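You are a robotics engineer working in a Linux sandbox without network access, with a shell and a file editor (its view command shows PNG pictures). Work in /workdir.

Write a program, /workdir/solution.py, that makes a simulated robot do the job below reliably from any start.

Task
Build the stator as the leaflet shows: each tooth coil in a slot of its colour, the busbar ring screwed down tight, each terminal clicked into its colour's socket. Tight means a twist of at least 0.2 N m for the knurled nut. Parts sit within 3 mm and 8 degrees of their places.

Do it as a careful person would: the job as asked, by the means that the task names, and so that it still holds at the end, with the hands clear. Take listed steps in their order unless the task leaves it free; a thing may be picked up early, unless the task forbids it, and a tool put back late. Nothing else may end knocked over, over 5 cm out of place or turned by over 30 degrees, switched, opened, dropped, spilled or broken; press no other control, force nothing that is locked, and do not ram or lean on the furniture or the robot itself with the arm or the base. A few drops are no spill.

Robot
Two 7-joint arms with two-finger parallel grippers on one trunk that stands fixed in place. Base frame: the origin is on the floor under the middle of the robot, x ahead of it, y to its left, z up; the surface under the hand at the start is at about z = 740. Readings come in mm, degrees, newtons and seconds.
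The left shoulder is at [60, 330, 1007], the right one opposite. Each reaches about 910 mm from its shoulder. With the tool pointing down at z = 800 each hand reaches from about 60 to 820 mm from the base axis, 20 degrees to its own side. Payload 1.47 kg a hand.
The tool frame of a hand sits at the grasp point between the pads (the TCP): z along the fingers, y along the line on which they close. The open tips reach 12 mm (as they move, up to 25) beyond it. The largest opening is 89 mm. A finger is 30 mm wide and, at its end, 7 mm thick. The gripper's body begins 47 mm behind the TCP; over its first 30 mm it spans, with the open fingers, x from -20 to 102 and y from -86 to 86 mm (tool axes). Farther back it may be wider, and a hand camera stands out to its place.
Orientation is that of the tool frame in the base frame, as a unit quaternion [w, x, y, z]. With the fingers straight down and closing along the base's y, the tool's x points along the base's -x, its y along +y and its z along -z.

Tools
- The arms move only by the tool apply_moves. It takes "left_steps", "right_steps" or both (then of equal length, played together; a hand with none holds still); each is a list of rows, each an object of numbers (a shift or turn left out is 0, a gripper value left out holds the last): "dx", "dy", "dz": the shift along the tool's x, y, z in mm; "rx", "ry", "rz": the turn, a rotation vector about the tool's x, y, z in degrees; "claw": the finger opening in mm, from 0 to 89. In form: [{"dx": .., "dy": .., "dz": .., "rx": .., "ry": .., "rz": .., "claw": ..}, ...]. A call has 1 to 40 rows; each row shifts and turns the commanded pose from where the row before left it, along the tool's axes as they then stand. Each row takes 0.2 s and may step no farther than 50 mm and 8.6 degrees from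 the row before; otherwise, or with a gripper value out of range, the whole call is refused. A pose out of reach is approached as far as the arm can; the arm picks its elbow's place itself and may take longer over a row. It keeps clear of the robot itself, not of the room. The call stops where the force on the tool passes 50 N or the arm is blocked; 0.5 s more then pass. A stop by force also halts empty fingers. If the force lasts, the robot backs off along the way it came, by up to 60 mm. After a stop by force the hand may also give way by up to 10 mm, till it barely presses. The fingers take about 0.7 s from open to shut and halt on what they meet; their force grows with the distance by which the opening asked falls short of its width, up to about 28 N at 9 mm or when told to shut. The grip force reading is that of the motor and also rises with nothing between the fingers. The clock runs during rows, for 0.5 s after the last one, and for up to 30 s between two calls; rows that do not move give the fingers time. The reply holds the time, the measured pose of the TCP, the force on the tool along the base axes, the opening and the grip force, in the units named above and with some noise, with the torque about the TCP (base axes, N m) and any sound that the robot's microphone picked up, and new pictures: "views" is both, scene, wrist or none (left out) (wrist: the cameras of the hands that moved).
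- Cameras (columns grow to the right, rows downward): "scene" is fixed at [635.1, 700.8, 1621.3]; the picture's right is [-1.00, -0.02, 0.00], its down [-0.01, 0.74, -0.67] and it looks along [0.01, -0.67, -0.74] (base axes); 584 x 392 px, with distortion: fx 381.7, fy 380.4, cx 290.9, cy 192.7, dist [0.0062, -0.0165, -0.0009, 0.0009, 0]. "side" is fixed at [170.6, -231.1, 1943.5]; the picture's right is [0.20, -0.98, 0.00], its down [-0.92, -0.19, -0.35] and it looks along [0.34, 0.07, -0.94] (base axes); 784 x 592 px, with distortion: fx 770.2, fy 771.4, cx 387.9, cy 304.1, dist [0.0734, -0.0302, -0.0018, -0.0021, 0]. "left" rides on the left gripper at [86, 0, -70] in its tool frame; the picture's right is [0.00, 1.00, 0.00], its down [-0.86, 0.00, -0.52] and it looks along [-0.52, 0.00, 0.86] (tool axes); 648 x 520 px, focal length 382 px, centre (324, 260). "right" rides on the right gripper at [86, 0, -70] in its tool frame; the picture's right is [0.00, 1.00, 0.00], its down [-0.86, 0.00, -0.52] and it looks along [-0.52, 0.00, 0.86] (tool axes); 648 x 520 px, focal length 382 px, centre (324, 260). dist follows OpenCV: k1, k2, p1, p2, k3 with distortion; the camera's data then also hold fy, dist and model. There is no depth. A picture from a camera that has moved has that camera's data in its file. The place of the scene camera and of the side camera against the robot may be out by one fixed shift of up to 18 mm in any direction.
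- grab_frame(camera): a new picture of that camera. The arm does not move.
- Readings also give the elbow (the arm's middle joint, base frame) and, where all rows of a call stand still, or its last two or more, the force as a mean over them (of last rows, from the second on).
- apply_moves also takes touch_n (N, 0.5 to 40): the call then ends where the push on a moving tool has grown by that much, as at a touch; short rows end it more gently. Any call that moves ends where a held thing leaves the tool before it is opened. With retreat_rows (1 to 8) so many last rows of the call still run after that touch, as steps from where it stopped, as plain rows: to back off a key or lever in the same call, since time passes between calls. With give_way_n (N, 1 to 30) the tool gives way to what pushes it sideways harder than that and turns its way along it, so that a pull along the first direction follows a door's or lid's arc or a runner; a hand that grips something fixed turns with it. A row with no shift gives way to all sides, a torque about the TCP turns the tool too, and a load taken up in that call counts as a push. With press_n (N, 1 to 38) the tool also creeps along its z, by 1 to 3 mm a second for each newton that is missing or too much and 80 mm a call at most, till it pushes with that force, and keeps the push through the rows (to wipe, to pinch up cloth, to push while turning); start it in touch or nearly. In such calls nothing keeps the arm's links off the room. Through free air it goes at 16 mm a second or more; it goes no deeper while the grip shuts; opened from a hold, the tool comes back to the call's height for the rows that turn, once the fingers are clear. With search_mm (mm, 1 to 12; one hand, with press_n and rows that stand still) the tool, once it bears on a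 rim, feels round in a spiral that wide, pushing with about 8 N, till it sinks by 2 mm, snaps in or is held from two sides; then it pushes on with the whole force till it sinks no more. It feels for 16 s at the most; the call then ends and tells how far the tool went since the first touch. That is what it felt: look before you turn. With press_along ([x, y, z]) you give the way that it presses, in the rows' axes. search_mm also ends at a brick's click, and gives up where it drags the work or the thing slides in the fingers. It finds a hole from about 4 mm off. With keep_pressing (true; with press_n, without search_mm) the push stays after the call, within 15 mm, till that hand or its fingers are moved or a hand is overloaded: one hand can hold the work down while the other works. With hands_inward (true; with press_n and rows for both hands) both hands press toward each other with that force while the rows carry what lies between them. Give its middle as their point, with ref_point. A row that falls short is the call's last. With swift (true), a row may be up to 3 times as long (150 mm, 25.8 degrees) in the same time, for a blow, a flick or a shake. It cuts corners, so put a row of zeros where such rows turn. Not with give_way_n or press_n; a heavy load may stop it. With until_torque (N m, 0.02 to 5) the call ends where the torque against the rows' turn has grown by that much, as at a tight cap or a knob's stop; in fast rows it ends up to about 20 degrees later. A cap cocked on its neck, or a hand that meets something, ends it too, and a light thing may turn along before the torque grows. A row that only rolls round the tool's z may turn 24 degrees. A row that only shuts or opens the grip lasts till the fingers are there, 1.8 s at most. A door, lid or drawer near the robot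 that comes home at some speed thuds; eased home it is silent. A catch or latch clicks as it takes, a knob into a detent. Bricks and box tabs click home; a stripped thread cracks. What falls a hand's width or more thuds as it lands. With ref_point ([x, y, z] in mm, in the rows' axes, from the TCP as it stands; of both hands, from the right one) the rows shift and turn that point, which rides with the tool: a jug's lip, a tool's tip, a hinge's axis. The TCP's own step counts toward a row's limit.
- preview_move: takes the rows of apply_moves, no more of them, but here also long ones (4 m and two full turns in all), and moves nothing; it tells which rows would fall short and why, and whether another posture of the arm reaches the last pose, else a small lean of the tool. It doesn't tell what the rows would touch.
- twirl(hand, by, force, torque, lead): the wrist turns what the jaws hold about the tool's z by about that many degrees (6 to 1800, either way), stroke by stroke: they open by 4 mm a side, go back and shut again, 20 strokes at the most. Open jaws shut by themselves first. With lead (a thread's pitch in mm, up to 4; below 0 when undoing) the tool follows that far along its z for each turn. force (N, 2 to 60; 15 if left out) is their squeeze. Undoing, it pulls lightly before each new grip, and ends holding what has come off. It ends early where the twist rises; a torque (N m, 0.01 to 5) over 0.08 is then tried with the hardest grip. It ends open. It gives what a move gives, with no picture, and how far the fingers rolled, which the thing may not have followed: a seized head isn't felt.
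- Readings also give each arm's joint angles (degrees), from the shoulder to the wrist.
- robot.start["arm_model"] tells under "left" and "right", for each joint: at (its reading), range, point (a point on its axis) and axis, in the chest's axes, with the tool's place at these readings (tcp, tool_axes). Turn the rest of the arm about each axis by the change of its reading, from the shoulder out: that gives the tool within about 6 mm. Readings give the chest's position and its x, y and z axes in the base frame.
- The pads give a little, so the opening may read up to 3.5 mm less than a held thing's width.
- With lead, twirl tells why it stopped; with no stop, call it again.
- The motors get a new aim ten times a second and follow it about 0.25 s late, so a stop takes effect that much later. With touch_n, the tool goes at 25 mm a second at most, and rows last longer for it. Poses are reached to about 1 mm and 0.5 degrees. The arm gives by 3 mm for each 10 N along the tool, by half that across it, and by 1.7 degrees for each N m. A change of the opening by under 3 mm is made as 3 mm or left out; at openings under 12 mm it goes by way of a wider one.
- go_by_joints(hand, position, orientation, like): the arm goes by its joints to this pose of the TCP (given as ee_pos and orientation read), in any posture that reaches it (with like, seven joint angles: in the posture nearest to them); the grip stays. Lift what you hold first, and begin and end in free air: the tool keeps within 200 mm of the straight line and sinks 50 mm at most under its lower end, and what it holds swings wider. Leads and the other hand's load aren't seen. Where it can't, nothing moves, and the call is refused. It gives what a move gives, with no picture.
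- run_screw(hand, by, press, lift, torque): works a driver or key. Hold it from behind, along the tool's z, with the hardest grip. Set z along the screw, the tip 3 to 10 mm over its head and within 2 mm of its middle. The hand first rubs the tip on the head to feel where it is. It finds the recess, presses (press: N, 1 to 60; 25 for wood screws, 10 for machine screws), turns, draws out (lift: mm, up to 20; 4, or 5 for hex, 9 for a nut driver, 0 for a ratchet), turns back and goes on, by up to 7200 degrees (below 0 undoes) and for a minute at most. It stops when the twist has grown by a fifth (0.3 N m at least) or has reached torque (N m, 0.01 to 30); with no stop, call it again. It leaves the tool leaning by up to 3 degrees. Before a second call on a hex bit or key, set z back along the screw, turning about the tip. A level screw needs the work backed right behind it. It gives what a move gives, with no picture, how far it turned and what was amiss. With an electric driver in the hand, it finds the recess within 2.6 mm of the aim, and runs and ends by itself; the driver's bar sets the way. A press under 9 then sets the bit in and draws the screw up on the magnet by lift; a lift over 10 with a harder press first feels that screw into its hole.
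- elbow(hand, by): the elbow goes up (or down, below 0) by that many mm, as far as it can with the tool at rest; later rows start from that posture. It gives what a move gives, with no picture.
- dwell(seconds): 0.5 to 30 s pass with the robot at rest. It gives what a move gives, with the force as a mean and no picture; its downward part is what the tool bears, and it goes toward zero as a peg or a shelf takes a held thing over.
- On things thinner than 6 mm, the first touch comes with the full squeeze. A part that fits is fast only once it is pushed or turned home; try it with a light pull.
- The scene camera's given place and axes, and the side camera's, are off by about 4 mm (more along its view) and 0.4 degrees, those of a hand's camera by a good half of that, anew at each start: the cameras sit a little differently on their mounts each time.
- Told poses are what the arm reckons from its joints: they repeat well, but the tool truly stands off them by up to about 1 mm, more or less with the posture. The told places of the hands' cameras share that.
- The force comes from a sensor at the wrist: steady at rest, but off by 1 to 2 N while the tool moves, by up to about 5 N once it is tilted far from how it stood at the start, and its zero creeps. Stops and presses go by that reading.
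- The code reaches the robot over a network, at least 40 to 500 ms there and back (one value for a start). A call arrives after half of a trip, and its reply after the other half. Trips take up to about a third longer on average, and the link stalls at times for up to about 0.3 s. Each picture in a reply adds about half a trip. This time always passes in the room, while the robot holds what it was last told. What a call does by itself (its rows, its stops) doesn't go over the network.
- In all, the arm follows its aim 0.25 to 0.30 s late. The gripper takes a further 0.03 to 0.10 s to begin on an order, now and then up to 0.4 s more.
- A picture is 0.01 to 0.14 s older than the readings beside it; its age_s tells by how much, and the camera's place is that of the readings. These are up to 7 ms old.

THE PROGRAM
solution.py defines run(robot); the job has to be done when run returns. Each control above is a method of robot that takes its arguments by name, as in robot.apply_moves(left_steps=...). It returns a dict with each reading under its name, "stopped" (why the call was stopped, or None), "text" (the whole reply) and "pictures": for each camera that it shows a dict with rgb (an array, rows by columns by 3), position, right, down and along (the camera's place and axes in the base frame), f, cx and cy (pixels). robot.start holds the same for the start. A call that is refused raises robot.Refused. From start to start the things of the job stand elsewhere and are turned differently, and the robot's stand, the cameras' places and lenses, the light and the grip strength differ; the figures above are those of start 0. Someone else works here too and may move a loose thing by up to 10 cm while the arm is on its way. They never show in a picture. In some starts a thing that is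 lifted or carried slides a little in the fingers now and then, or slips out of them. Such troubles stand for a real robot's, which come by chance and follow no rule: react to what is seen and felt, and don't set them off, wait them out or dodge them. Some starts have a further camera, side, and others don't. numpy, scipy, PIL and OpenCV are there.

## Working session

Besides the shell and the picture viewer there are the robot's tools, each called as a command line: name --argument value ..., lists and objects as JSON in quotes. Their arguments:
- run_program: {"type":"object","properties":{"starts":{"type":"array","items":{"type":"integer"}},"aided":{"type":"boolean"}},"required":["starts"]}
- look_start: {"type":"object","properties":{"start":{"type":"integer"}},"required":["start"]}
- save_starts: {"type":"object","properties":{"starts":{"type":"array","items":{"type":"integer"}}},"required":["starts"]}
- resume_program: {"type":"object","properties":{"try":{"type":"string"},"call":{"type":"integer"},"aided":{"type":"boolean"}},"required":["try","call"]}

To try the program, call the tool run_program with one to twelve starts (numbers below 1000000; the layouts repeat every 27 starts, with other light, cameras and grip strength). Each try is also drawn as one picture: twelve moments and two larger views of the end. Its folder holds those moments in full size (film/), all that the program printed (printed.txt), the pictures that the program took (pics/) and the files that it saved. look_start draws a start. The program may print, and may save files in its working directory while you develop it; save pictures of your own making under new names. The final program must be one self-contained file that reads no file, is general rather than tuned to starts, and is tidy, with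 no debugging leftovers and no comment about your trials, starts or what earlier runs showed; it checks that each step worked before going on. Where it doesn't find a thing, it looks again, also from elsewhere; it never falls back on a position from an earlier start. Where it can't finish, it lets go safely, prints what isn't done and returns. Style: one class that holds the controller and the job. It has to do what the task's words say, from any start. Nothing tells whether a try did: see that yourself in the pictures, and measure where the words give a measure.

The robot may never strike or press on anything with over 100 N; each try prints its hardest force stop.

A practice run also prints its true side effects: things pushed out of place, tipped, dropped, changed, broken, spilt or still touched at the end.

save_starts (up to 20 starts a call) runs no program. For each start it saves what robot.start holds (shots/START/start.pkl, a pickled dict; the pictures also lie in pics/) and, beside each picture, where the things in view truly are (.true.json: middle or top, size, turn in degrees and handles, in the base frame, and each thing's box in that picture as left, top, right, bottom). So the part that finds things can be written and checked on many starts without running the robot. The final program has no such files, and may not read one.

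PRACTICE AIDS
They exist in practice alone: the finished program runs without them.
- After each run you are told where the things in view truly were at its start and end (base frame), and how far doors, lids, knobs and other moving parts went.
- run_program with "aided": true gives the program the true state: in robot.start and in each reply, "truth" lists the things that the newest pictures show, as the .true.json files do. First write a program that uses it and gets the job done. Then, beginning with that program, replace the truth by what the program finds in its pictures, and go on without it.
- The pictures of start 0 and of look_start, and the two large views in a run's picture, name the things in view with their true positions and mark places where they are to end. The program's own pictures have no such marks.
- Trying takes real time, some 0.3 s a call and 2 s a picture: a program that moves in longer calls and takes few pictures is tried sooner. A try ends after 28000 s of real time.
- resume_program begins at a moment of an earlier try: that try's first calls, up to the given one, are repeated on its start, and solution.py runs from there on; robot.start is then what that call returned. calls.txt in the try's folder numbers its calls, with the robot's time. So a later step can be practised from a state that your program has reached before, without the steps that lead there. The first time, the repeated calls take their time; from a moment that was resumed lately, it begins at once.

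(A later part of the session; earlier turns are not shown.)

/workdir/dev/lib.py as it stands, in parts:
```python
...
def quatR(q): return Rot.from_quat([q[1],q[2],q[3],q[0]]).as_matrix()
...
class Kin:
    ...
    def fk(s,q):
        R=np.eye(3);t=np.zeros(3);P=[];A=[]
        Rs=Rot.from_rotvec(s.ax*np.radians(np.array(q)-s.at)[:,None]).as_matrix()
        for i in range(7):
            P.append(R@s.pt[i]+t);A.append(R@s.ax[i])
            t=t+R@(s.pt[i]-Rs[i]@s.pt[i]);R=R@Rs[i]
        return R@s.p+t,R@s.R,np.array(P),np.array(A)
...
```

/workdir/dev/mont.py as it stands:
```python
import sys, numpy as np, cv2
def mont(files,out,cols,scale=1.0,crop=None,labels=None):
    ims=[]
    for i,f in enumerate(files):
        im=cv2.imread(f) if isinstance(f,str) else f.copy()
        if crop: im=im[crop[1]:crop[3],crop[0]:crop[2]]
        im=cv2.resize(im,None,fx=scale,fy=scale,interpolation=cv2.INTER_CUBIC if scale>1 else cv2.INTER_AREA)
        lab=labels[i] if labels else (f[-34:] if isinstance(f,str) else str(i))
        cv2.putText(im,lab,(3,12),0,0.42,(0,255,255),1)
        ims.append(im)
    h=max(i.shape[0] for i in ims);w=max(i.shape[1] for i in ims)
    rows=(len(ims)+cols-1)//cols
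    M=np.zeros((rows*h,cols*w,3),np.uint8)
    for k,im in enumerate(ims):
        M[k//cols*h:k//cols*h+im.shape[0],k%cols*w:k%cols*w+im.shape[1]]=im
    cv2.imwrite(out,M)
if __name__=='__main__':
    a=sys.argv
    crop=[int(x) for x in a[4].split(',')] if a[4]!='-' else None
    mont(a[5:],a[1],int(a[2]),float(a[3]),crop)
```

```bash
cd /workdir; d=runs/004_start0; grep -E "^(gj|REF)" $d/printed.txt | head -30 | cut -c1-220; python3 dev/mont.py tmp/m.png 3 1 - $d/{house1,house3,house5,slot0,slot1,stud0,ring0,ring1,term0}.png;  python3 dev/mont.py tmp/m2.png 3 2 174,110,474,410 $d/{coil0,coil1,coil2,coil3,coil4,coil5,coil6,nut0,nut1}.png
```

```text
gj left [ 450.  330. 1000.] ike 24.5 [   4.  -16.   -4.  128.   -1.   68. -172.] err [-0.2  0.2  0.4] [-0.11  0.   -0.  ] stop None q [18.5, -17.3, -16.5, 128.3, -5.3, 68.3, -175.3] t 1.4
gj right [ 567.2 -100.   904.6] ike 0.0 [  24.   20.    0.  102.   -0.   58. -156.] err [-0.3  0.  -0.7] [-0.   -0.11 -0.23] stop None q [24.0, 19.7, 0.5, 102.1, -0.3, 58.1, -155.6] t 3.7
gj right [ 553.1 -100.   900.7] ike 0.0 [ 26.   6.  -0. 131. -43.  19.  63.] err [ 0.1 -0.4  0.1] [ 0.17 -0.04 -0.19] stop None q [30.4, 6.1, -4.8, 131.1, -41.5, 18.9, 62.3] t 9.8
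gj right [563.9 -73.9 890.7] ike 0.0 [ 37.  20.  -0. 108. -39.  54. 106.] err [0.  0.5 0.4] [ 0.02 -0.16  0.27] stop None q [37.5, 20.4, -0.7, 107.6, -38.5, 54.0, 105.8] t 12.6
gj right [590.  -83.9 905.8] ike 0.0 [ 32.  34.  -0.  80. -17.  77. 127.] err [ 0.3 -1.2 -0.4] [-0.2  -0.13  0.21] stop None q [32.1, 33.6, -1.0, 80.5, -16.7, 77.2, 126.8] t 15.1
gj right [ 590.  -116.1  905.8] ike 0.0 [ 16.  19.  -0. 105.  25.  53. -89.] err [0.2 0.5 0.1] [ 0.07 -0.05  0.09] stop None q [14.0, 19.1, 2.0, 105.2, 23.5, 52.5, -88.0] t 21.2
gj right [609.8 -80.2 913.2] ike 0.0 [ 24.  28.  -0.  87.   0.  64. -21.] err [ 0.3 -0.3 -0.2] [ 0.04 -0.11 -0.03] stop None q [23.8, 28.6, 0.8, 87.1, -0.5, 64.4, -20.4] t 24.4
gj right [ 594.5 -104.5  906.8] ike 0.0 [  18.   30.    0.   86.   14.   71. -122.] err [ 0.6 -0.6  0.1] [ 0.07 -0.11  0.07] stop None q [17.5, 29.6, 0.4, 86.3, 13.8, 71.6, -122.3] t 28.3
gj right [594.5 -95.5 906.8] ike 0.0 [ 26.  38.  -0.  72.  -5.  85. 162.] err [ 0.1 -0.3 -0.5] [-0.14  0.01  0.13] stop None q [26.9, 37.9, -1.9, 71.8, -3.8, 84.5, 161.2] t 35.8
gj right [ 518.7 -126.3  825.7] ike 0.0 [ 28.  11.   0. 137.  75.   9. -89.] err [ 0.   0.4 -0.1] [0.24 0.23 0.03] stop None q [22.3, 11.0, 5.8, 136.8, 73.8, 8.3, -88.8] t 42.6
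gj right [ 623.2 -100.   850.2] ike 0.0 [  23.   28.    0.  103.   -6.   41. -152.] err [ 0.2 -0.4  0.4] [-0.03 -0.1  -0.34] stop None q [23.3, 27.4, -0.1, 102.7, -6.0, 40.7, -152.9] t 46.1
gj right [ 539.9 -190.   846.4] ike 0.0 [  12.    8.   -0.  136. -111.    8.  -59.] err [-0.1  0.4  0.3] [ 0.29 -0.24  0.14] stop None q [12.9, 7.9, -0.6, 135.7, -110.7, 8.6, -59.4] t 50.1
REFUSED it found no way there; nothing moved [-8.09781251e+00  3.66605114e+00 -4.88449692e-02  1.07185883e+02
gj right [ 663.1 -505.   867.7] ike 0.0 [-15.  23.  -0. 115.  35.  14. -47.] err [0.2 0.1 0.3] [-0.11 -0.04 -0.03] stop None q [-16.3, 22.8, 0.9, 115.6, 33.1, 13.8, -45.8] t 54.9
gj right [ 718.4 -505.   853.1] ike 0.0 [-15.  50.  -0.  62.   0.  68. 165.] err [0.1 0.  0.6] [-0.11 -0.23 -0.  ] stop None q [-13.6, 49.9, -2.3, 61.9, 2.1, 68.1, 164.1] t 61.0
gj right [ 736.  -487.4  853.1] ike 0.0 [ -13.   54.   -0.   54.    0.   71. -103.] err [-0.1  0.2 -0.3] [-0.   -0.16  0.32] stop None q [-14.3, 54.2, 2.4, 54.5, -2.2, 71.3, -101.9] t 68.2
gj left [468.9 333.  888.4] ike 0.0 [  -7.  -15.    2.  169.  -15.  -14. -169.] err [-0.3  0.3 -0. ] [-0.18 -0.13  0.19] stop None q [-9.4, -15.1, 3.5, 169.1, -17.7, -14.7, -167.0] t 71.8
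gj left [491.1 360.9 896.3] ike 0.0 [-12.  -9.  -0. 145.  46.  36.  87.] err [-0.3 -0.2 -0.1] [ 0.26 -0.09  0.14] stop None q [-16.0, -9.0, 3.9, 144.9, 46.9, 36.4, 85.9] t 81.4
gj left [519.  372.5 896.3] ike 0.0 [-18.  10.  -0. 119.  32.  65.  55.] err [0.4 0.  0.8] [ 0.08  0.08 -0.02] stop None q [-17.6, 9.9, -0.2, 118.9, 31.6, 65.1, 55.1] t 86.0
gj left [519.  293.5 896.3] ike 0.0 [ 17.  10.  -0. 120. -32.  64. -55.] err [ 0.2 -0.  -0.3] [ 0.06 -0.18  0.23] stop None q [12.1, 9.7, 5.4, 119.3, -33.0, 65.0, -54.8] t 92.1
gj left [523.6 333.  911.7] ike 0.0 [ -0.   3.  -0. 124.   0.  54.  -0.] err [-0.2  0.4 -0.1] [ 0.   -0.11 -0.23] stop None q [7.4, 2.5, -7.9, 123.6, 0.4, 54.0, -0.5] t 97.2
gj left [481.9 333.  907.7] ike 0.0 [ -0. -18.   0. 160.   1.   7.  -2.] err [ 0.3 -0.2  0.1] [-0.11  0.21 -0.03] stop None q [0.6, -18.4, -1.1, 160.4, 0.3, 6.8, -0.9] t 102.0
gj left [522.1 333.  928.9] ike 26.5 [ -0.   1.  -0. 122.   0.  57. 172.] err [ 0.5 -0.6  0.4] [ 0.    0.   -0.23] stop None q [83.3, 21.7, -89.9, 121.1, 24.9, 61.3, 160.9] t 109.2
gj left [505.  250.  882.7] ike 0.0 [  6.  -7.   0. 153. -39.   5.  44.] err [-0.5 -0.4 -0.2] [-0.08 -0.04 -0.14] stop None q [5.2, -7.5, 0.7, 153.0, -38.8, 4.6, 43.8] t 115.5
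gj left [599.9 379.  862.7] ike 0.0 [ -2.  11.  -0. 137.  28.   2. -29.] err [ 0.6  0.5 -0.3] [-0.11 -0.15 -0.03] stop None q [-3.1, 10.6, 1.0, 136.4, 27.1, 2.4, -28.9] t 120.9
gj left [632.2 406.3 867.2] ike 0.0 [-14.  28.  -0.  98.  24.  58.  72.] err [0.1 0.1 0.6] [-0.11 -0.21  0.05] stop None q [-12.8, 27.5, -1.9, 97.9, 24.8, 58.7, 71.6] t 127.3
gj left [ 450.  200. 1000.] ike 0.0 [  18.  -12.    0.  125.    0.   68. -162.] err [-0.1 -0.1  0.6] [ 0.11  0.11 -0.  ] stop None q [18.3, -12.3, 0.1, 124.4, 0.2, 67.9, -161.7] t 135.8
gj right [ 450. -300. 1000.] ike 11.0 [   6.  -16.   -2.  128.   -1.   68. -172.] err [ 0.   0.  -0.4] [-0.11 -0.11 -0.  ] stop None q [7.6, -16.3, -2.9, 128.3, -0.7, 67.9, -175.0] t 138.2
gj left [450.  50. 950.] ike 0.0 [  36.    3.    0.  116.   -0.   61. -144.] err [-0.3  1.   0.1] [ 0.23  0.11 -0.11] stop None q [25.9, 2.8, 9.8, 116.5, -0.3, 60.7, -144.1] t 140.2
gj right [450.  -75.7 986.9] ike 0.0 [ 11.  -7.  -0. 136.  71.  63.  59.] err [-0.5  0.1  0.2] [-0.04  0.03 -0.07] stop None q [5.1, -7.1, 5.7, 136.1, 71.0, 63.8, 58.4] t 145.5
```

View /workdir/tmp/m.png

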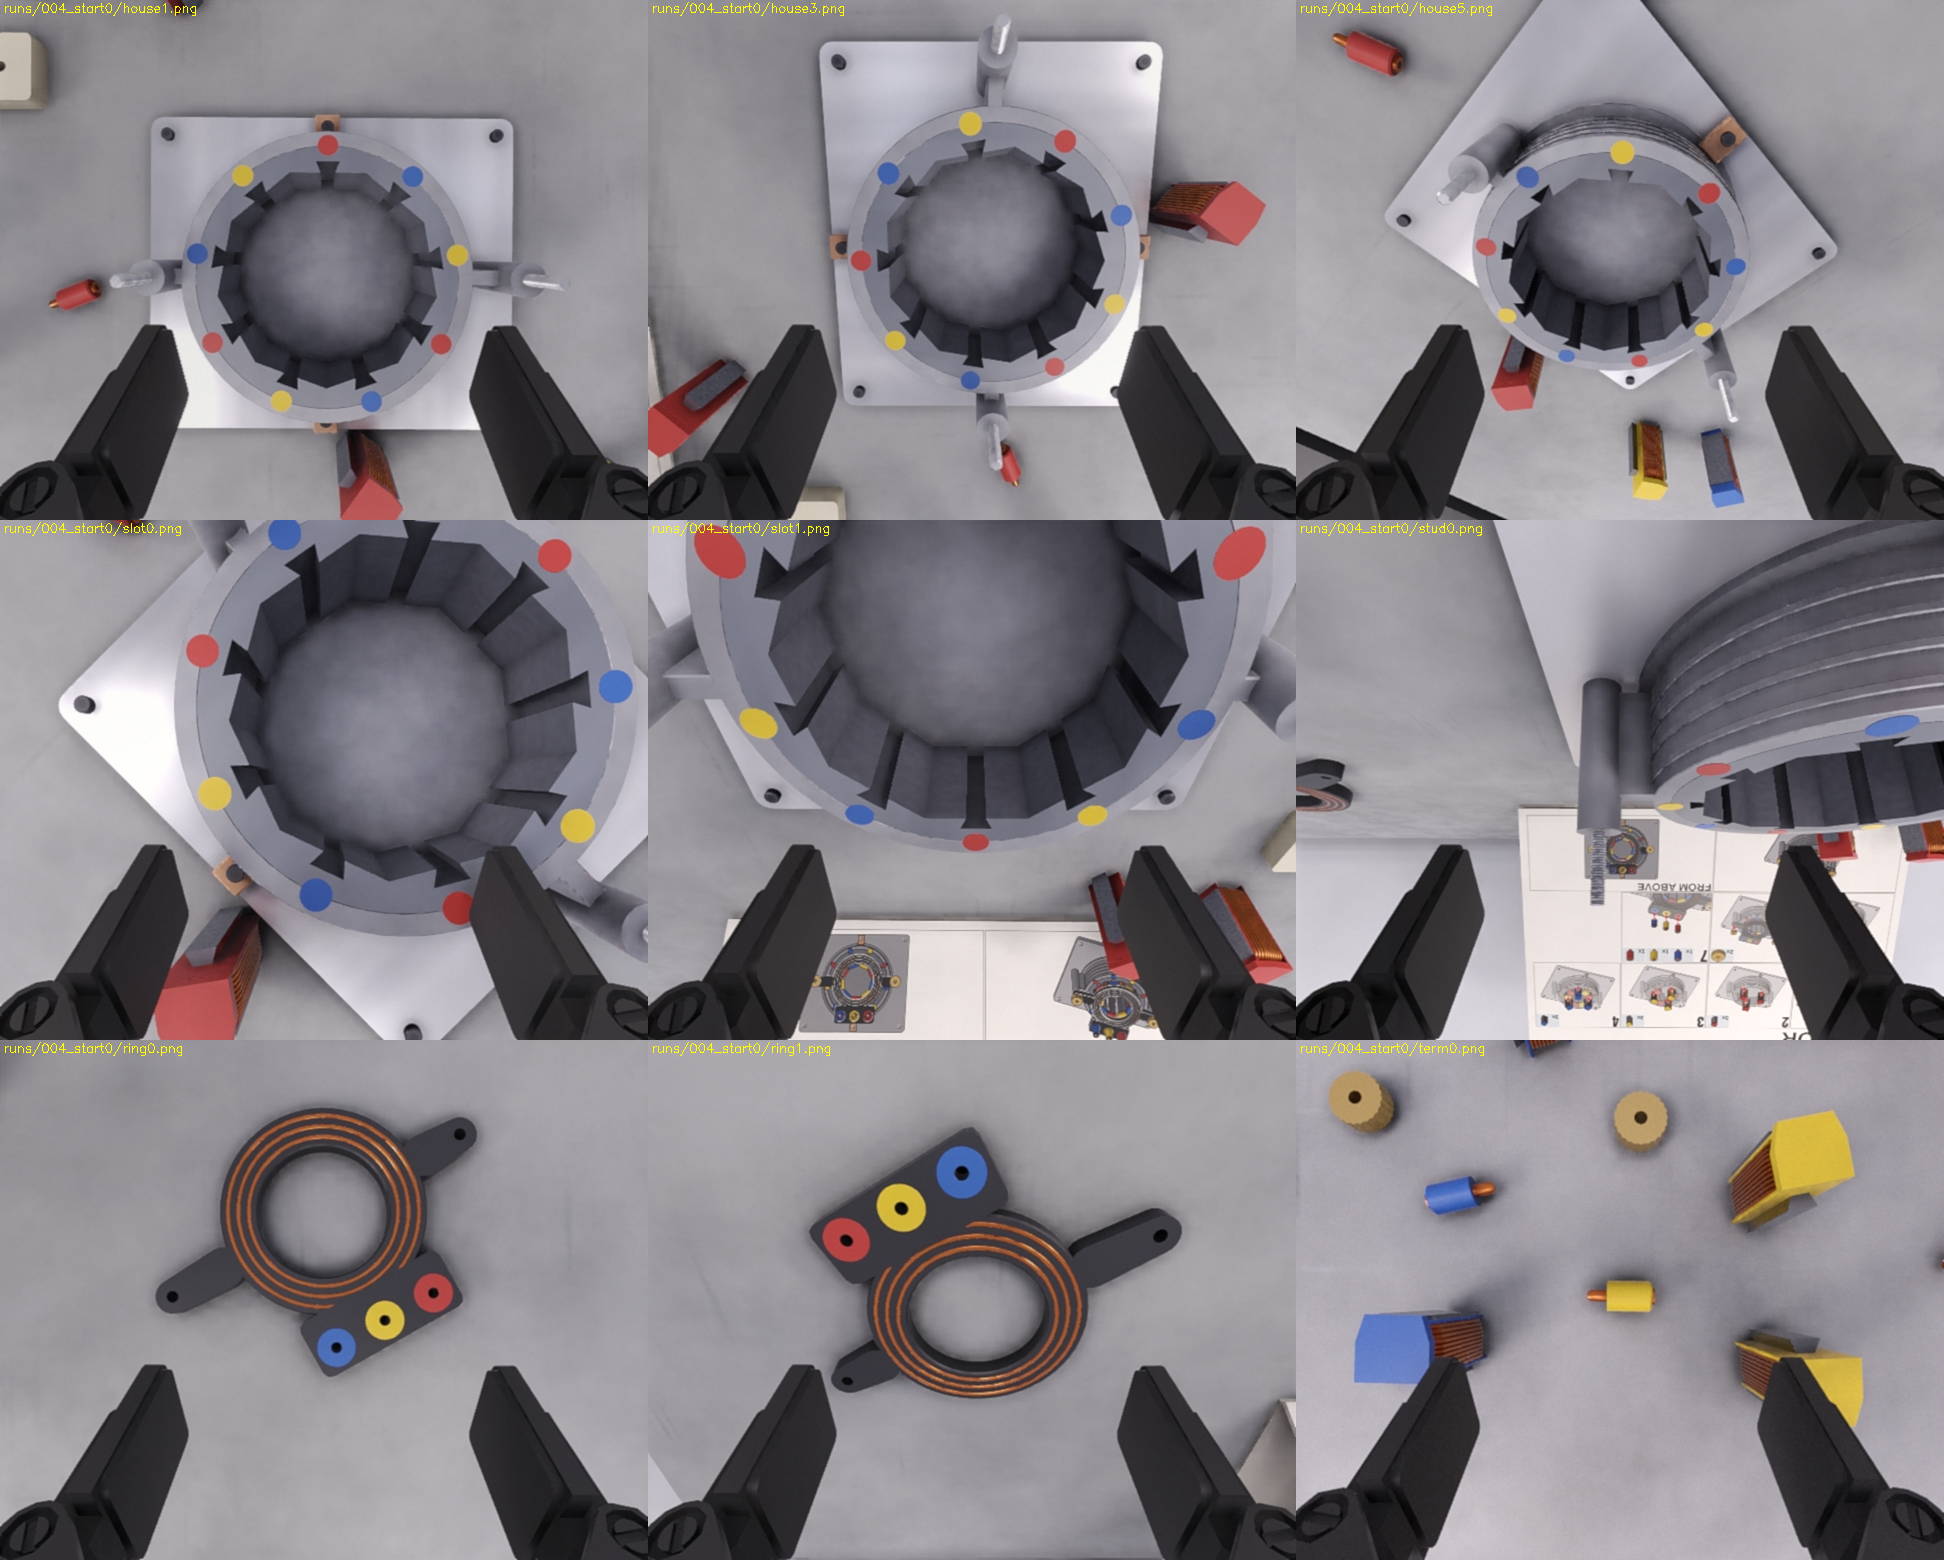

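View /workdir/tmp/m2.png

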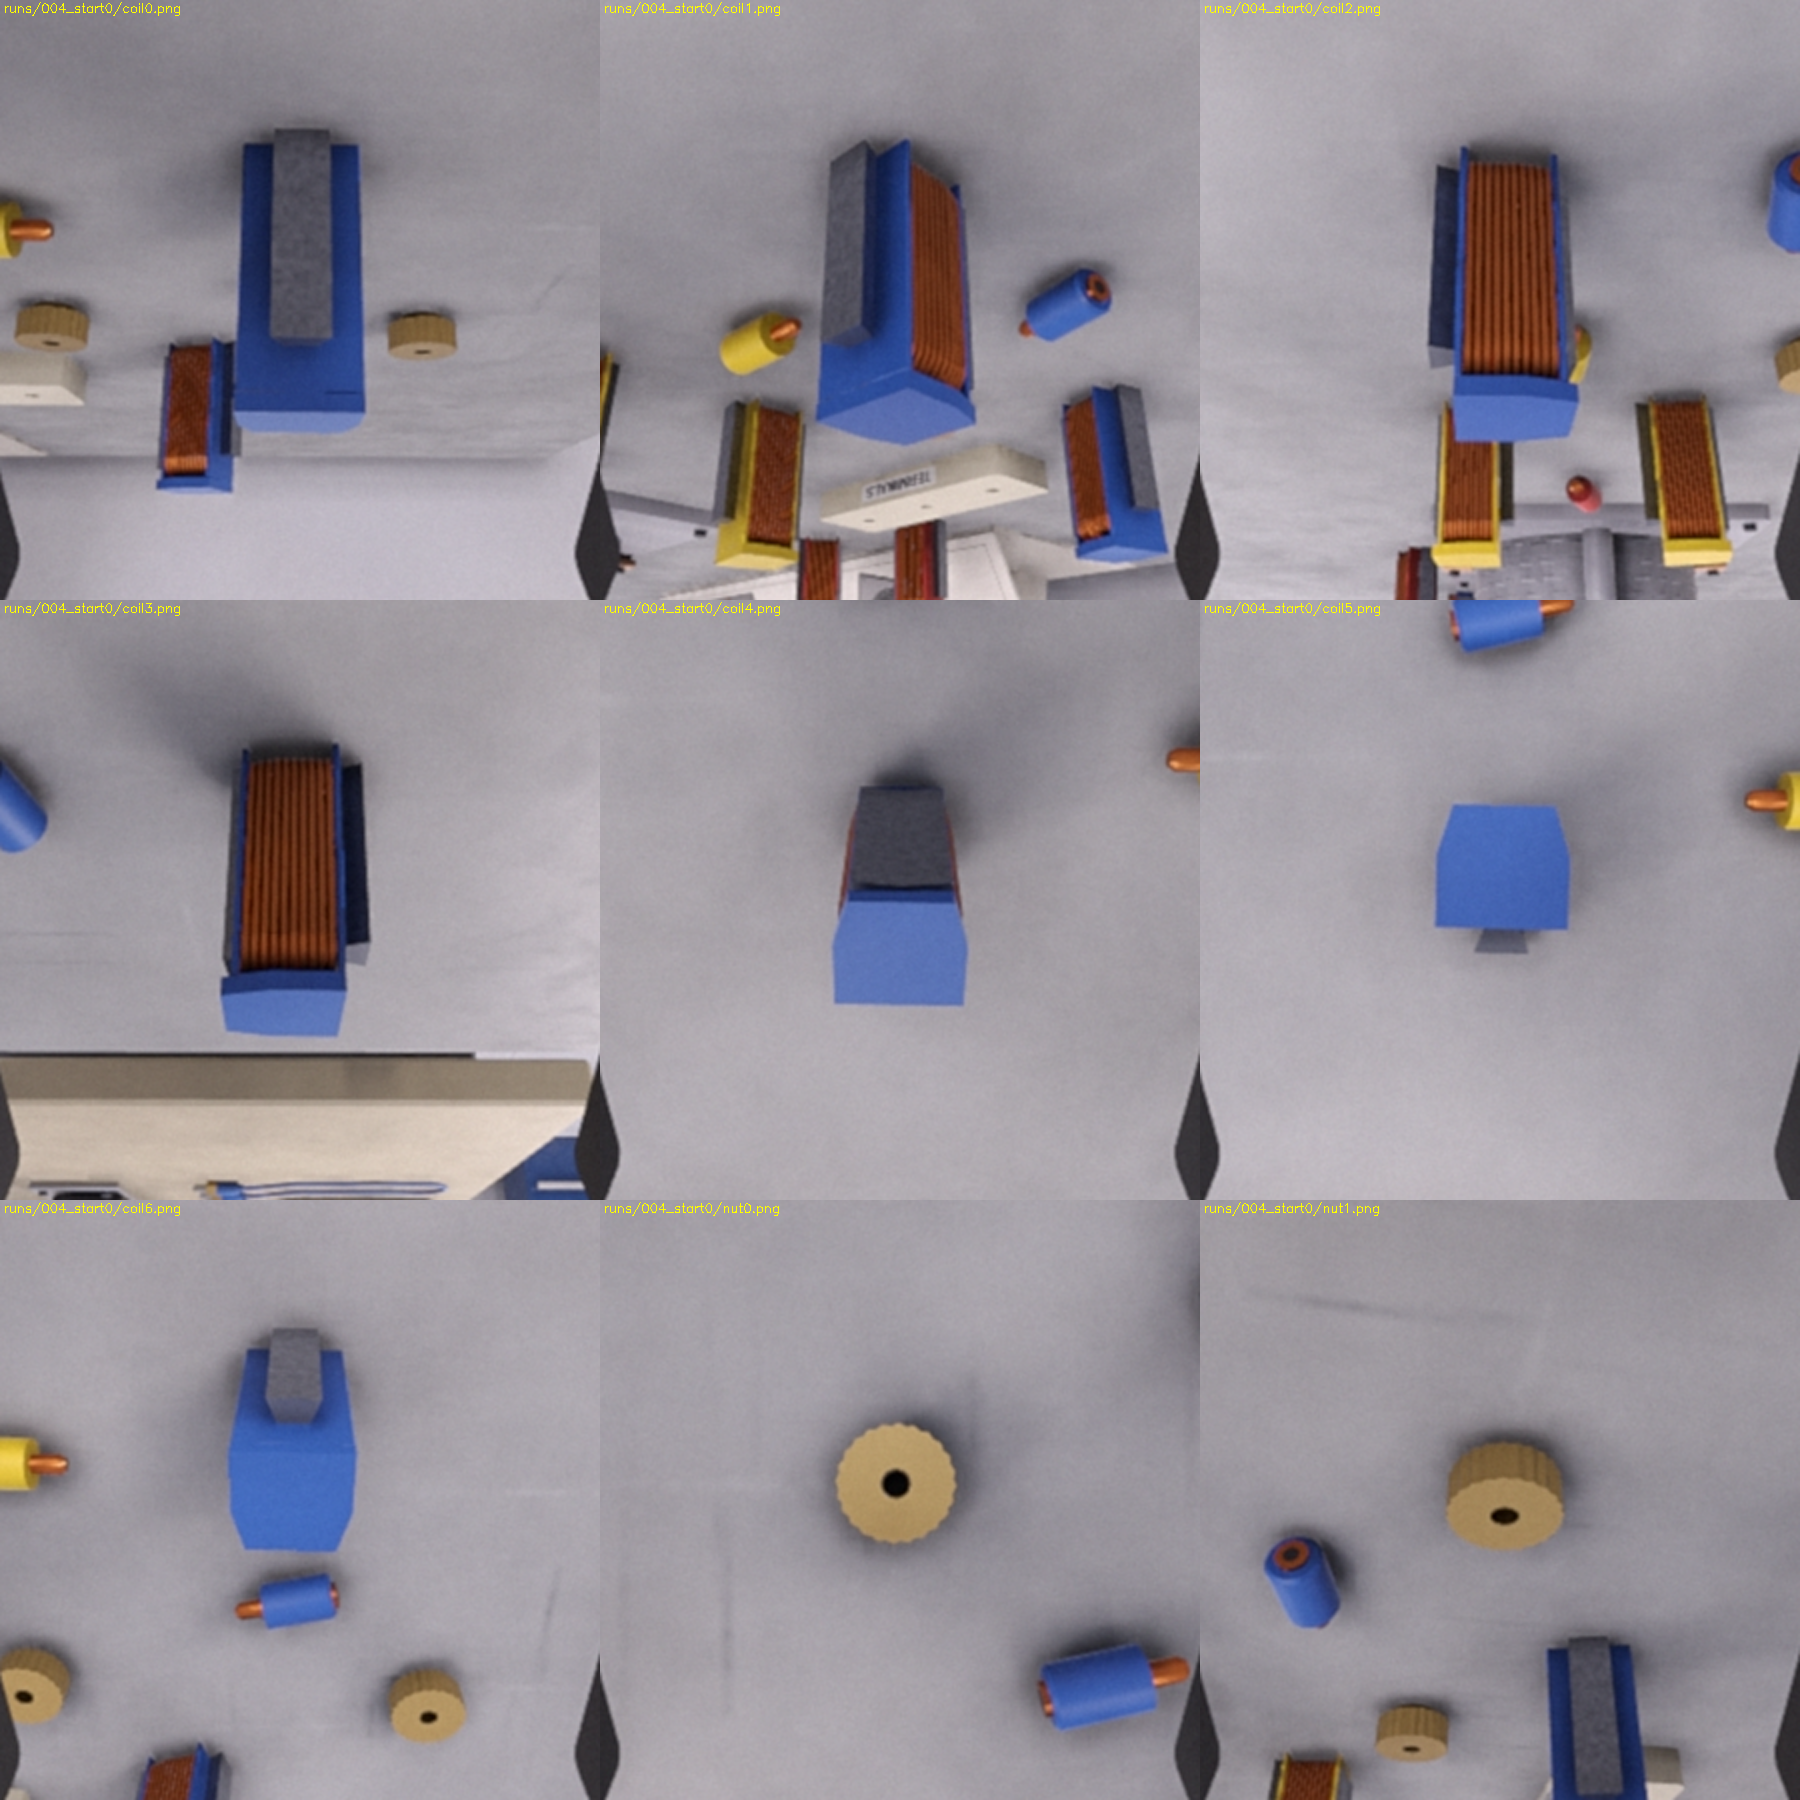

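```bash
cd /workdir; d=runs/004_start0; python3 dev/mont.py tmp/m.png 3 1 - $d/{fing0,fing1,fing2,fing3,fing1l,fing3l}.png
python3 - <<'E'
import sys,pickle,glob
sys.path.insert(0,'/workdir/dev')
from lib import *
st=pickle.load(open('/workdir/shots/0/start.pkl','rb'))
for f in sorted(glob.glob('/workdir/runs/004_start0/*.pkl')):
    d=pickle.load(open(f,'rb'));r=d['reply']
    h=min(('left','right'),key=lambda h:abs(np.linalg.norm(d['position']-r[h+'_ee_pos'])-111))
    k=Kin(st,h);p,R,P,A=k.fk(r[h+'_joint angles'])
    Rm=quatR(r[h+'_orientation']);pm=np.array(r[h+'_ee_pos'])
    Rc=np.array([d['right'],d['down'],d['along']]).T
    print(f[-10:-4],h[0],'fk',np.round(p-pm,1),np.round(Rot.from_matrix(R.T@Rm).as_rotvec(degrees=True),2),'cam',np.round(Rm.T@(d['position']-pm),1),np.round(Rm.T@d['along'],4),'camfk',np.round(R.T@(d['position']-p),1),np.round(R.T@d['along'],4),np.round(R.T@d['right'],4))
E
```

```text
/coil0 l fk [-0.3 -0.4 -0.1] [ 0.1  -0.1  -0.03] cam [ 85.8  -0.6 -69.8] [-0.5172  0.0022  0.8558] camfk [ 85.7  -0.2 -69.5] [-0.5186  0.001   0.855 ] [ 8.e-04  1.e+00 -7.e-04]
/coil1 l fk [0.2 0.2 0.2] [-0.03 -0.02  0.12] cam [ 85.5  -0.1 -69.6] [-5.164e-01  4.000e-04  8.564e-01] camfk [ 85.6  -0.3 -69.3] [-5.167e-01 -2.000e-04  8.562e-01] [-1.4e-03  1.0e+00 -5.0e-04]
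/coil2 l fk [ 0.3 -0.2  0.6] [ 0.17 -0.05 -0.08] cam [ 85.6   0.3 -69.6] [-0.5157  0.0015  0.8568] camfk [ 86.1   0.1 -69.1] [-5.164e-01 -4.000e-04  8.564e-01] [4.e-04 1.e+00 7.e-04]
/coil3 l fk [-0.1 -0.1  0.3] [ 0.   -0.07  0.11] cam [ 86.5   0.3 -70.3] [-5.175e-01 -3.000e-04  8.558e-01] camfk [ 86.7   0.4 -69.9] [-0.5186 -0.0013  0.8551] [-1.4e-03  1.0e+00  7.0e-04]
/coil4 l fk [-0.1  0.1  0.3] [ 0.03 -0.06  0.11] cam [ 85.9  -0.  -69.9] [-5.161e-01  6.000e-04  8.565e-01] camfk [ 86.1   0.2 -69.5] [-5.17e-01 -8.00e-04  8.56e-01] [-5.e-04  1.e+00  6.e-04]
/coil5 l fk [-0.3  0.2  0.1] [-0.02  0.06 -0.07] cam [ 85.5   0.3 -69.7] [-0.5175 -0.0012  0.8557] camfk [ 85.7   0.4 -69.6] [-5.166e-01 -3.000e-04  8.563e-01] [-0.e+00  1.e+00  4.e-04]
/coil6 l fk [0.  0.5 0.1] [0.1  0.06 0.02] cam [ 85.5  -0.5 -69.6] [-5.182e-01  8.000e-04  8.553e-01] camfk [ 85.5  -0.8 -69.6] [-0.5174 -0.0009  0.8558] [-6.e-04  1.e+00  5.e-04]
/fing0 r fk [-0.3  0.3  0.4] [0.09 0.02 0.05] cam [ 86.7  -0.8 -71.7] [-5.179e-01  7.000e-04  8.554e-01] camfk [ 87.1  -1.  -71.8] [-0.5176 -0.0012  0.8556] [9.0e-04 1.0e+00 1.9e-03]
/fing1 r fk [-0.3  0.3  0.4] [0.09 0.02 0.05] cam [ 86.7  -0.8 -71.7] [-5.179e-01  8.000e-04  8.554e-01] camfk [ 87.1  -1.  -71.8] [-0.5176 -0.0011  0.8556] [0.001  1.     0.0018]
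fing1l l fk [0.4 0.4 0.3] [ 0.02 -0.    0.12] cam [ 85.2  -0.6 -70. ] [-0.517   0.0013  0.856 ] camfk [ 85.6  -0.8 -69.7] [-5.17e-01 -1.00e-04  8.56e-01] [-9.e-04  1.e+00 -4.e-04]
/fing2 r fk [-0.3  0.3  0.4] [0.09 0.02 0.05] cam [ 86.7  -0.8 -71.7] [-5.179e-01  8.000e-04  8.554e-01] camfk [ 87.1  -1.  -71.8] [-0.5176 -0.0011  0.8556] [0.001  1.     0.0018]
/fing3 r fk [-0.3  0.3  0.4] [0.09 0.02 0.05] cam [ 86.7  -0.8 -71.7] [-5.178e-01  8.000e-04  8.555e-01] camfk [ 87.1  -1.  -71.8] [-0.5175 -0.0011  0.8557] [0.001  1.     0.0018]
fing3l l fk [-0.5 -0.3  0. ] [0.02 0.04 0.09] cam [ 85.4  -0.1 -69.8] [-0.5167  0.0017  0.8562] camfk [ 85.7   0.6 -69.8] [-5.161e-01  6.000e-04  8.566e-01] [-4.e-04  1.e+00 -1.e-03]
/fing4 r fk [-0.4  0.4  0.4] [0.09 0.02 0.05] cam [ 86.6  -0.7 -71.6] [-5.178e-01  8.000e-04  8.555e-01] camfk [ 87.1  -1.  -71.8] [-0.5175 -0.0011  0.8557] [9.0e-04 1.0e+00 1.9e-03]
fing4l l fk [-0.4 -0.2  0.4] [ 0.08 -0.03 -0.07] cam [ 85.7  -0.  -69.7] [-0.5165  0.0013  0.8562] camfk [ 86.    0.4 -69.2] [-5.169e-01  8.000e-04  8.560e-01] [ 1.3e-03  1.0e+00 -1.0e-04]
house0 r fk [ 0.2 -0.6  0.4] [-0.02 -0.   -0.07] cam [ 85.1  -1.8 -69.9] [-5.175e-01  7.000e-04  8.557e-01] camfk [ 85.4  -1.3 -69.5] [-0.5175  0.0017  0.8557] [ 8.0e-04  1.0e+00 -1.6e-03]
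house1 r fk [-0.3 -0.1  0.2] [-0.   -0.06  0.01] cam [ 86.1   1.5 -70. ] [-5.150e-01 -8.000e-04  8.572e-01] camfk [ 86.3   1.3 -69.6] [-5.159e-01 -8.000e-04  8.567e-01] [2.0e-04 1.0e+00 1.1e-03]
house2 r fk [-0.5 -0.4 -0.1] [0.12 0.04 0.01] cam [ 86.7   1.  -69.5] [-0.5176 -0.0011  0.8556] camfk [ 86.8   0.6 -69.6] [-0.517 -0.003  0.856] [-0.0015  1.      0.0027]
house3 r fk [-0.1 -0.4  0.2] [-0.01 -0.03  0.04] cam [ 87.   -0.5 -70. ] [-0.5172 -0.0014  0.8559] camfk [ 86.6  -0.5 -69.9] [-0.5176 -0.0016  0.8556] [3.e-04 1.e+00 2.e-03]
house4 r fk [ 0.  -0.3  0. ] [-0.15  0.01  0.07] cam [ 83.9   0.6 -70.6] [-5.162e-01 -3.000e-04  8.564e-01] camfk [ 84.1   0.5 -70.5] [-0.5161  0.0013  0.8565] [ 4.0e-04  1.0e+00 -1.2e-03]
house5 r fk [-0.5  0.2  0. ] [-0.05  0.07  0.07] cam [ 84.9   1.6 -70. ] [-5.167e-01 -3.000e-04  8.561e-01] camfk [ 85.    2.  -70.1] [-5.156e-01 -1.000e-04  8.567e-01] [-1.2e-03  1.0e+00 -7.0e-04]
house6 r fk [0.1 0.7 0.4] [ 0.07 -0.04  0.11] cam [ 84.2  -0.8 -70.2] [-0.5162  0.0012  0.8564] camfk [ 83.7  -1.1 -69.9] [-5.169e-01 -8.000e-04  8.560e-01] [-1.2e-03  1.0e+00  1.0e-04]
house7 r fk [0.3 0.3 0.8] [-0.1   0.1   0.05] cam [ 86.4  -1.5 -69.7] [-5.185e-01  1.000e-04  8.551e-01] camfk [ 86.4  -1.6 -69. ] [-0.5171  0.0011  0.856 ] [-2.0e-04  1.0e+00 -1.4e-03]
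0/nut0 l fk [-0.7  0.4 -0.3] [0.01 0.09 0.12] cam [ 85.9   0.3 -69.8] [-5.166e-01 -2.000e-04  8.562e-01] camfk [ 86.5   0.8 -69.8] [-0.5152 -0.0015  0.8571] [-1.5e-03  1.0e+00  8.0e-04]
0/nut1 l fk [-0.8  0.4 -0.7] [-0.1  -0.03  0.12] cam [ 85.6   0.2 -69.8] [-5.161e-01  8.000e-04  8.565e-01] camfk [ 84.8   1.  -70.2] [-0.5165  0.0012  0.8562] [-0.0023  0.9999 -0.0027]
/ring0 r fk [ 0.1 -0.6  0.6] [-0.01 -0.1  -0.  ] cam [ 85.7   1.8 -69.8] [-0.5154 -0.0019  0.857 ] camfk [ 85.5   1.1 -69.2] [-0.5169 -0.0017  0.856 ] [-9.0e-04  1.0e+00  1.4e-03]
/ring1 r fk [ 0.1  0.5 -0.5] [-0.05 -0.03  0.06] cam [ 85.3  -1.6 -69.8] [-5.177e-01  1.000e-04  8.555e-01] camfk [ 85.4  -2.1 -70.2] [-5.182e-01  3.000e-04  8.552e-01] [ 1.e-04  1.e+00 -2.e-04]
/ring2 r fk [-0.1 -0.3  0.3] [ 0.   -0.03  0.06] cam [ 83.9   0.6 -69.8] [-0.516   0.0014  0.8567] camfk [ 84.2   0.8 -69.5] [-0.5164  0.0009  0.8564] [-0.e+00  1.e+00 -9.e-04]
/slot0 r fk [ 0.2 -0.3  0.5] [-0.02 -0.08 -0.11] cam [ 84.7   1.3 -70.4] [-0.5155 -0.0016  0.8569] camfk [ 84.6   0.8 -69.7] [-5.167e-01 -3.000e-04  8.562e-01] [0.0012 1.     0.001 ]
/slot1 r fk [ 0.1  0.1 -0. ] [ 0.09  0.01 -0.02] cam [ 85.2  -1.7 -69.6] [-0.5183  0.0021  0.8552] camfk [ 85.3  -1.7 -69.7] [-0.5181  0.0009  0.8553] [ 1.e-03  1.e+00 -3.e-04]
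/stud0 r fk [ 0.6 -0.   0.4] [ 0.01  0.01 -0.08] cam [ 85.7  -1.6 -69.5] [-5.177e-01  3.000e-04  8.556e-01] camfk [ 86.4  -1.7 -69.5] [-0.5176  0.0009  0.8557] [ 7.e-04  1.e+00 -5.e-04]
/term0 l fk [-0.2 -0.3  0.4] [-0.   -0.13  0.04] cam [ 85.3   0.4 -69.9] [-0.5152 -0.0009  0.8571] camfk [ 85.5   0.2 -69.2] [-0.5172 -0.0012  0.8559] [1.0e-04 1.0e+00 1.6e-03]
```

View /workdir/tmp/m.png

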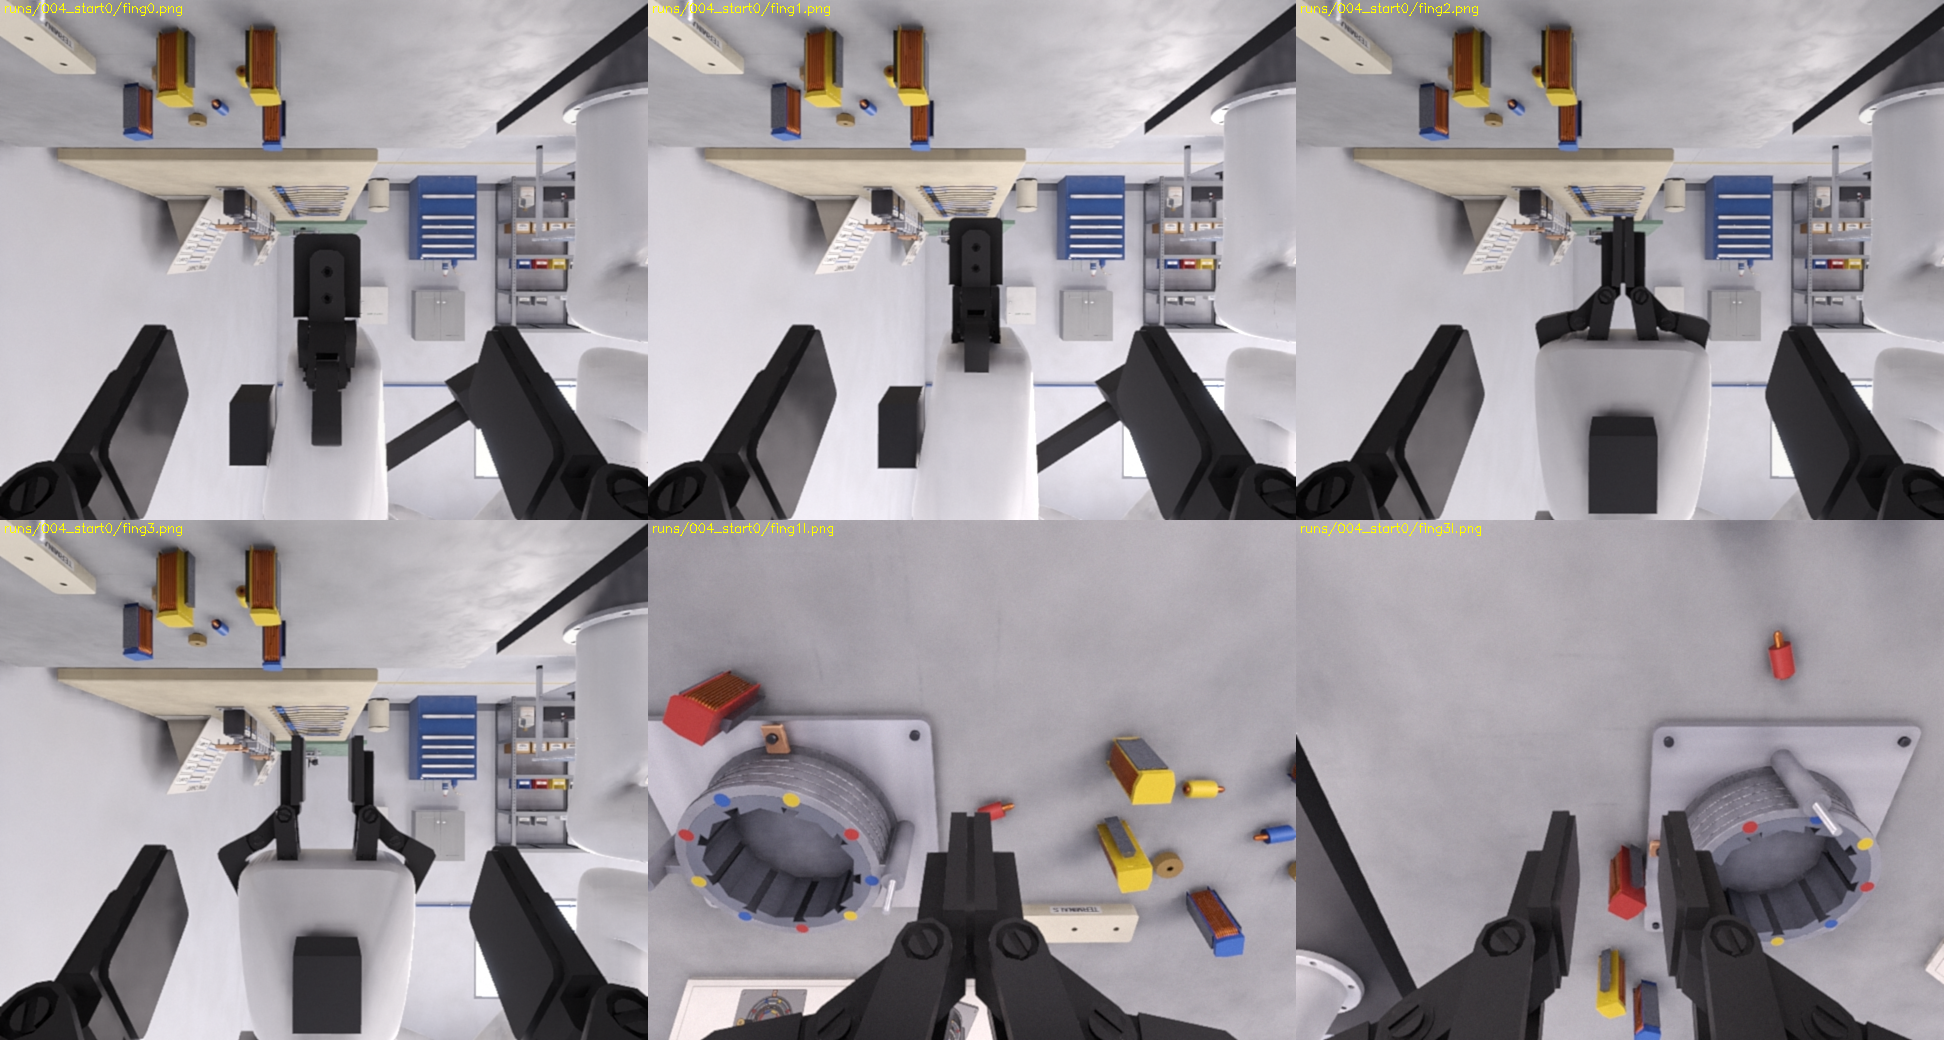

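```bash
cd /workdir; cat > dev/vis.py <<'E'
from lib import *
from scipy.optimize import least_squares
def load(f):
    d=pickle.load(open(f,'rb'));r=d['reply']
    h=min(('left','right'),key=lambda h:abs(np.linalg.norm(d['position']-r[h+'_ee_pos'])-111))
    d['h']=h;d['tp']=np.array(r[h+'_ee_pos']);d['tR']=quatR(r[h+'_orientation'])
    d['Rc']=Rot.from_matrix(np.array([d['right'],d['down'],d['along']]).T).as_matrix();d['pc']=np.array(d['position'])
    return d
def proj(P,Rc,pc,f=382.2,c=(324,260)):
    X=(np.atleast_2d(P)-pc)@Rc
    return X[:,:2]/X[:,2:]*f+c
def back(uv,Rc,pc,z,f=382.2,c=(324,260)):
    uv=np.atleast_2d(uv);d=np.c_[(uv-c)/f,np.ones(len(uv))]@Rc.T
    return pc+d*((z-pc[2])/d[:,2])[:,None]
def chroma(rgb):
    a=rgb.astype(np.float32);r,g,b=a[...,0],a[...,1],a[...,2]
    return {'red':r-np.maximum(g,b),'yellow':np.minimum(r,g)-b,'blue':b-np.maximum(r,g)*0.5-np.minimum(r,g)*0.5}
E
cat > dev/ba.py <<'E'
from vis import *
import glob
V=[load(f) for f in sorted(glob.glob('../runs/004_start0/house*.pkl'))+['../runs/004_start0/slot0.pkl','../runs/004_start0/slot1.pkl']]
cols=['red','yellow','blue']*3
def dots(x): 
    a=np.radians(x[3]+40*np.arange(9));return np.c_[x[0]+x[4]*np.cos(a),x[1]+x[4]*np.sin(a),np.full(9,x[2])]
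x0=np.array([590,-100,795,0,72.])
obs=[]
for vi,v in enumerate(V):
    C=chroma(v['rgb']);uv=proj(dots(x0),v['Rc'],v['pc'])
    for k in range(9):
        m=(C[cols[k]]>35).astype(np.uint8);n,l,st,cen=cv2.connectedComponentsWithStats(m)
        d=np.linalg.norm(cen-uv[k],axis=1);d[0]=1e9;d[(st[:,4]<60)|(st[:,4]>2500)]=1e9;j=d.argmin()
        if d[j]<25:
            mm=cv2.dilate((l==j).astype(np.uint8),np.ones((5,5)))>0
            c=C[cols[k]];hi=np.median(c[l==j]);lo=np.median(c[(cv2.dilate(mm.astype(np.uint8),np.ones((3,3)))>0)&~mm])
            w=np.clip((c-lo)/(hi-lo),0,1)*mm;w=np.clip((w-.2)/.6,0,1);yy,xx=np.mgrid[:520,:648]
            if st[j,1]>2: obs.append((vi,k,(w*xx).sum()/w.sum(),(w*yy).sum()/w.sum(),w.sum()))
obs=np.array(obs);print(len(obs))
M0=np.array([[0,1,0],[-0.8562,0,-0.5167],[-0.5167,0,0.8562]]).T;M0=Rot.from_matrix(M0).as_matrix()
def cam(v,x,mode):
    dR=Rot.from_rotvec(x[8:11],degrees=True).as_matrix()
    if mode=='told': return v['Rc']@dR,v['pc']+v['Rc']@M0.T@x[5:8]
    return v['tR']@M0@dR,v['tp']+v['tR']@(np.array([85.6,0,-69.8])+x[5:8])
def res(x,mode,ff):
    P=dots(x);r=[]
    for vi,v in enumerate(V):
        o=obs[obs[:,0]==vi];R,p=cam(v,x,mode);r.append(proj(P[o[:,1].astype(int)],R,p,382.2+x[11]*ff,(323.5,259.5))-o[:,2:4])
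    return np.r_[np.concatenate(r).ravel(),x[11]*1e-3]
for mode in('told','tcp'):
  for ff in(0,1):
    s=least_squares(res,np.r_[x0,np.zeros(7)],args=(mode,ff),loss='soft_l1',f_scale=.3)
    r=s.fun[:-1].reshape(-1,2);print(mode,np.round(s.x,2),np.median(np.abs(r)),r.std())
    if mode=='told' and ff==0: X=s.x; print([np.round(r[obs[:,0]==i].mean(0),2) for i in range(len(V))]);print([np.round(r[obs[:,0]==i].std(),2) for i in range(len(V))])
# rectified top view
v=V[8];R,p=cam(v,X,'told')
for n,v,z in(('a',V[8],X[2]),('b',V[1],X[2])):
    R,p=cam(v,X,'told')
    g=np.mgrid[-900:900,-900:900]/10.
    P=np.c_[X[0]-g[0].ravel(),X[1]-g[1].ravel(),np.full(g[0].size,z)]
    uv=proj(P,R,p,382.2,(323.5,259.5)).reshape(1800,1800,2).astype(np.float32)
    cv2.imwrite(f'../tmp/top_{n}.png',cv2.remap(v['rgb'][...,::-1],uv[...,0],uv[...,1],cv2.INTER_CUBIC))
E
cd dev; python3 ba.py
```

```text
84
told [ 5.8109e+02 -1.0161e+02  8.0220e+02 -2.0000e-02  7.0590e+01  3.4000e-01
 -8.2000e-01 -1.4100e+00 -1.0000e-02 -2.6000e-01 -9.0000e-02  0.0000e+00] 0.17789099689775867 3.508733946247683
[array([ 0.16, -0.19]), array([0.28, 2.98]), array([1.97, 1.46]), array([2.79, 1.41]), array([-0.29, -0.07]), array([-0.04, -0.12]), array([-0.04,  0.04]), array([0.2 , 0.19]), array([0.44, 0.02]), array([-0.56,  0.27])]
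[np.float64(0.2), np.float64(5.71), np.float64(5.67), np.float64(6.54), np.float64(0.17), np.float64(0.19), np.float64(0.08), np.float64(0.07), np.float64(0.47), np.float64(0.53)]
told [ 5.8107e+02 -1.0161e+02  8.0225e+02  1.0000e-02  7.0780e+01 -7.0000e-02
 -9.5000e-01 -1.2300e+00  6.0000e-02 -2.2000e-01 -1.2000e-01 -1.9200e+00] 0.1804478103003646 3.5110686028425255
tcp [ 5.8053e+02 -1.0021e+02  8.0239e+02  1.0000e-02  7.0340e+01  1.7000e-01
 -1.0900e+00 -1.0900e+00 -9.0000e-02 -1.9000e-01 -1.3000e-01  0.0000e+00] 0.16486676809017808 3.4823122218920006
tcp [ 5.8052e+02 -1.0021e+02  8.0242e+02  2.0000e-02  7.0430e+01 -0.0000e+00
 -1.1600e+00 -1.0100e+00 -7.0000e-02 -1.7000e-01 -1.3000e-01 -8.7000e-01] 0.165632886116029 3.4834554789704923
```

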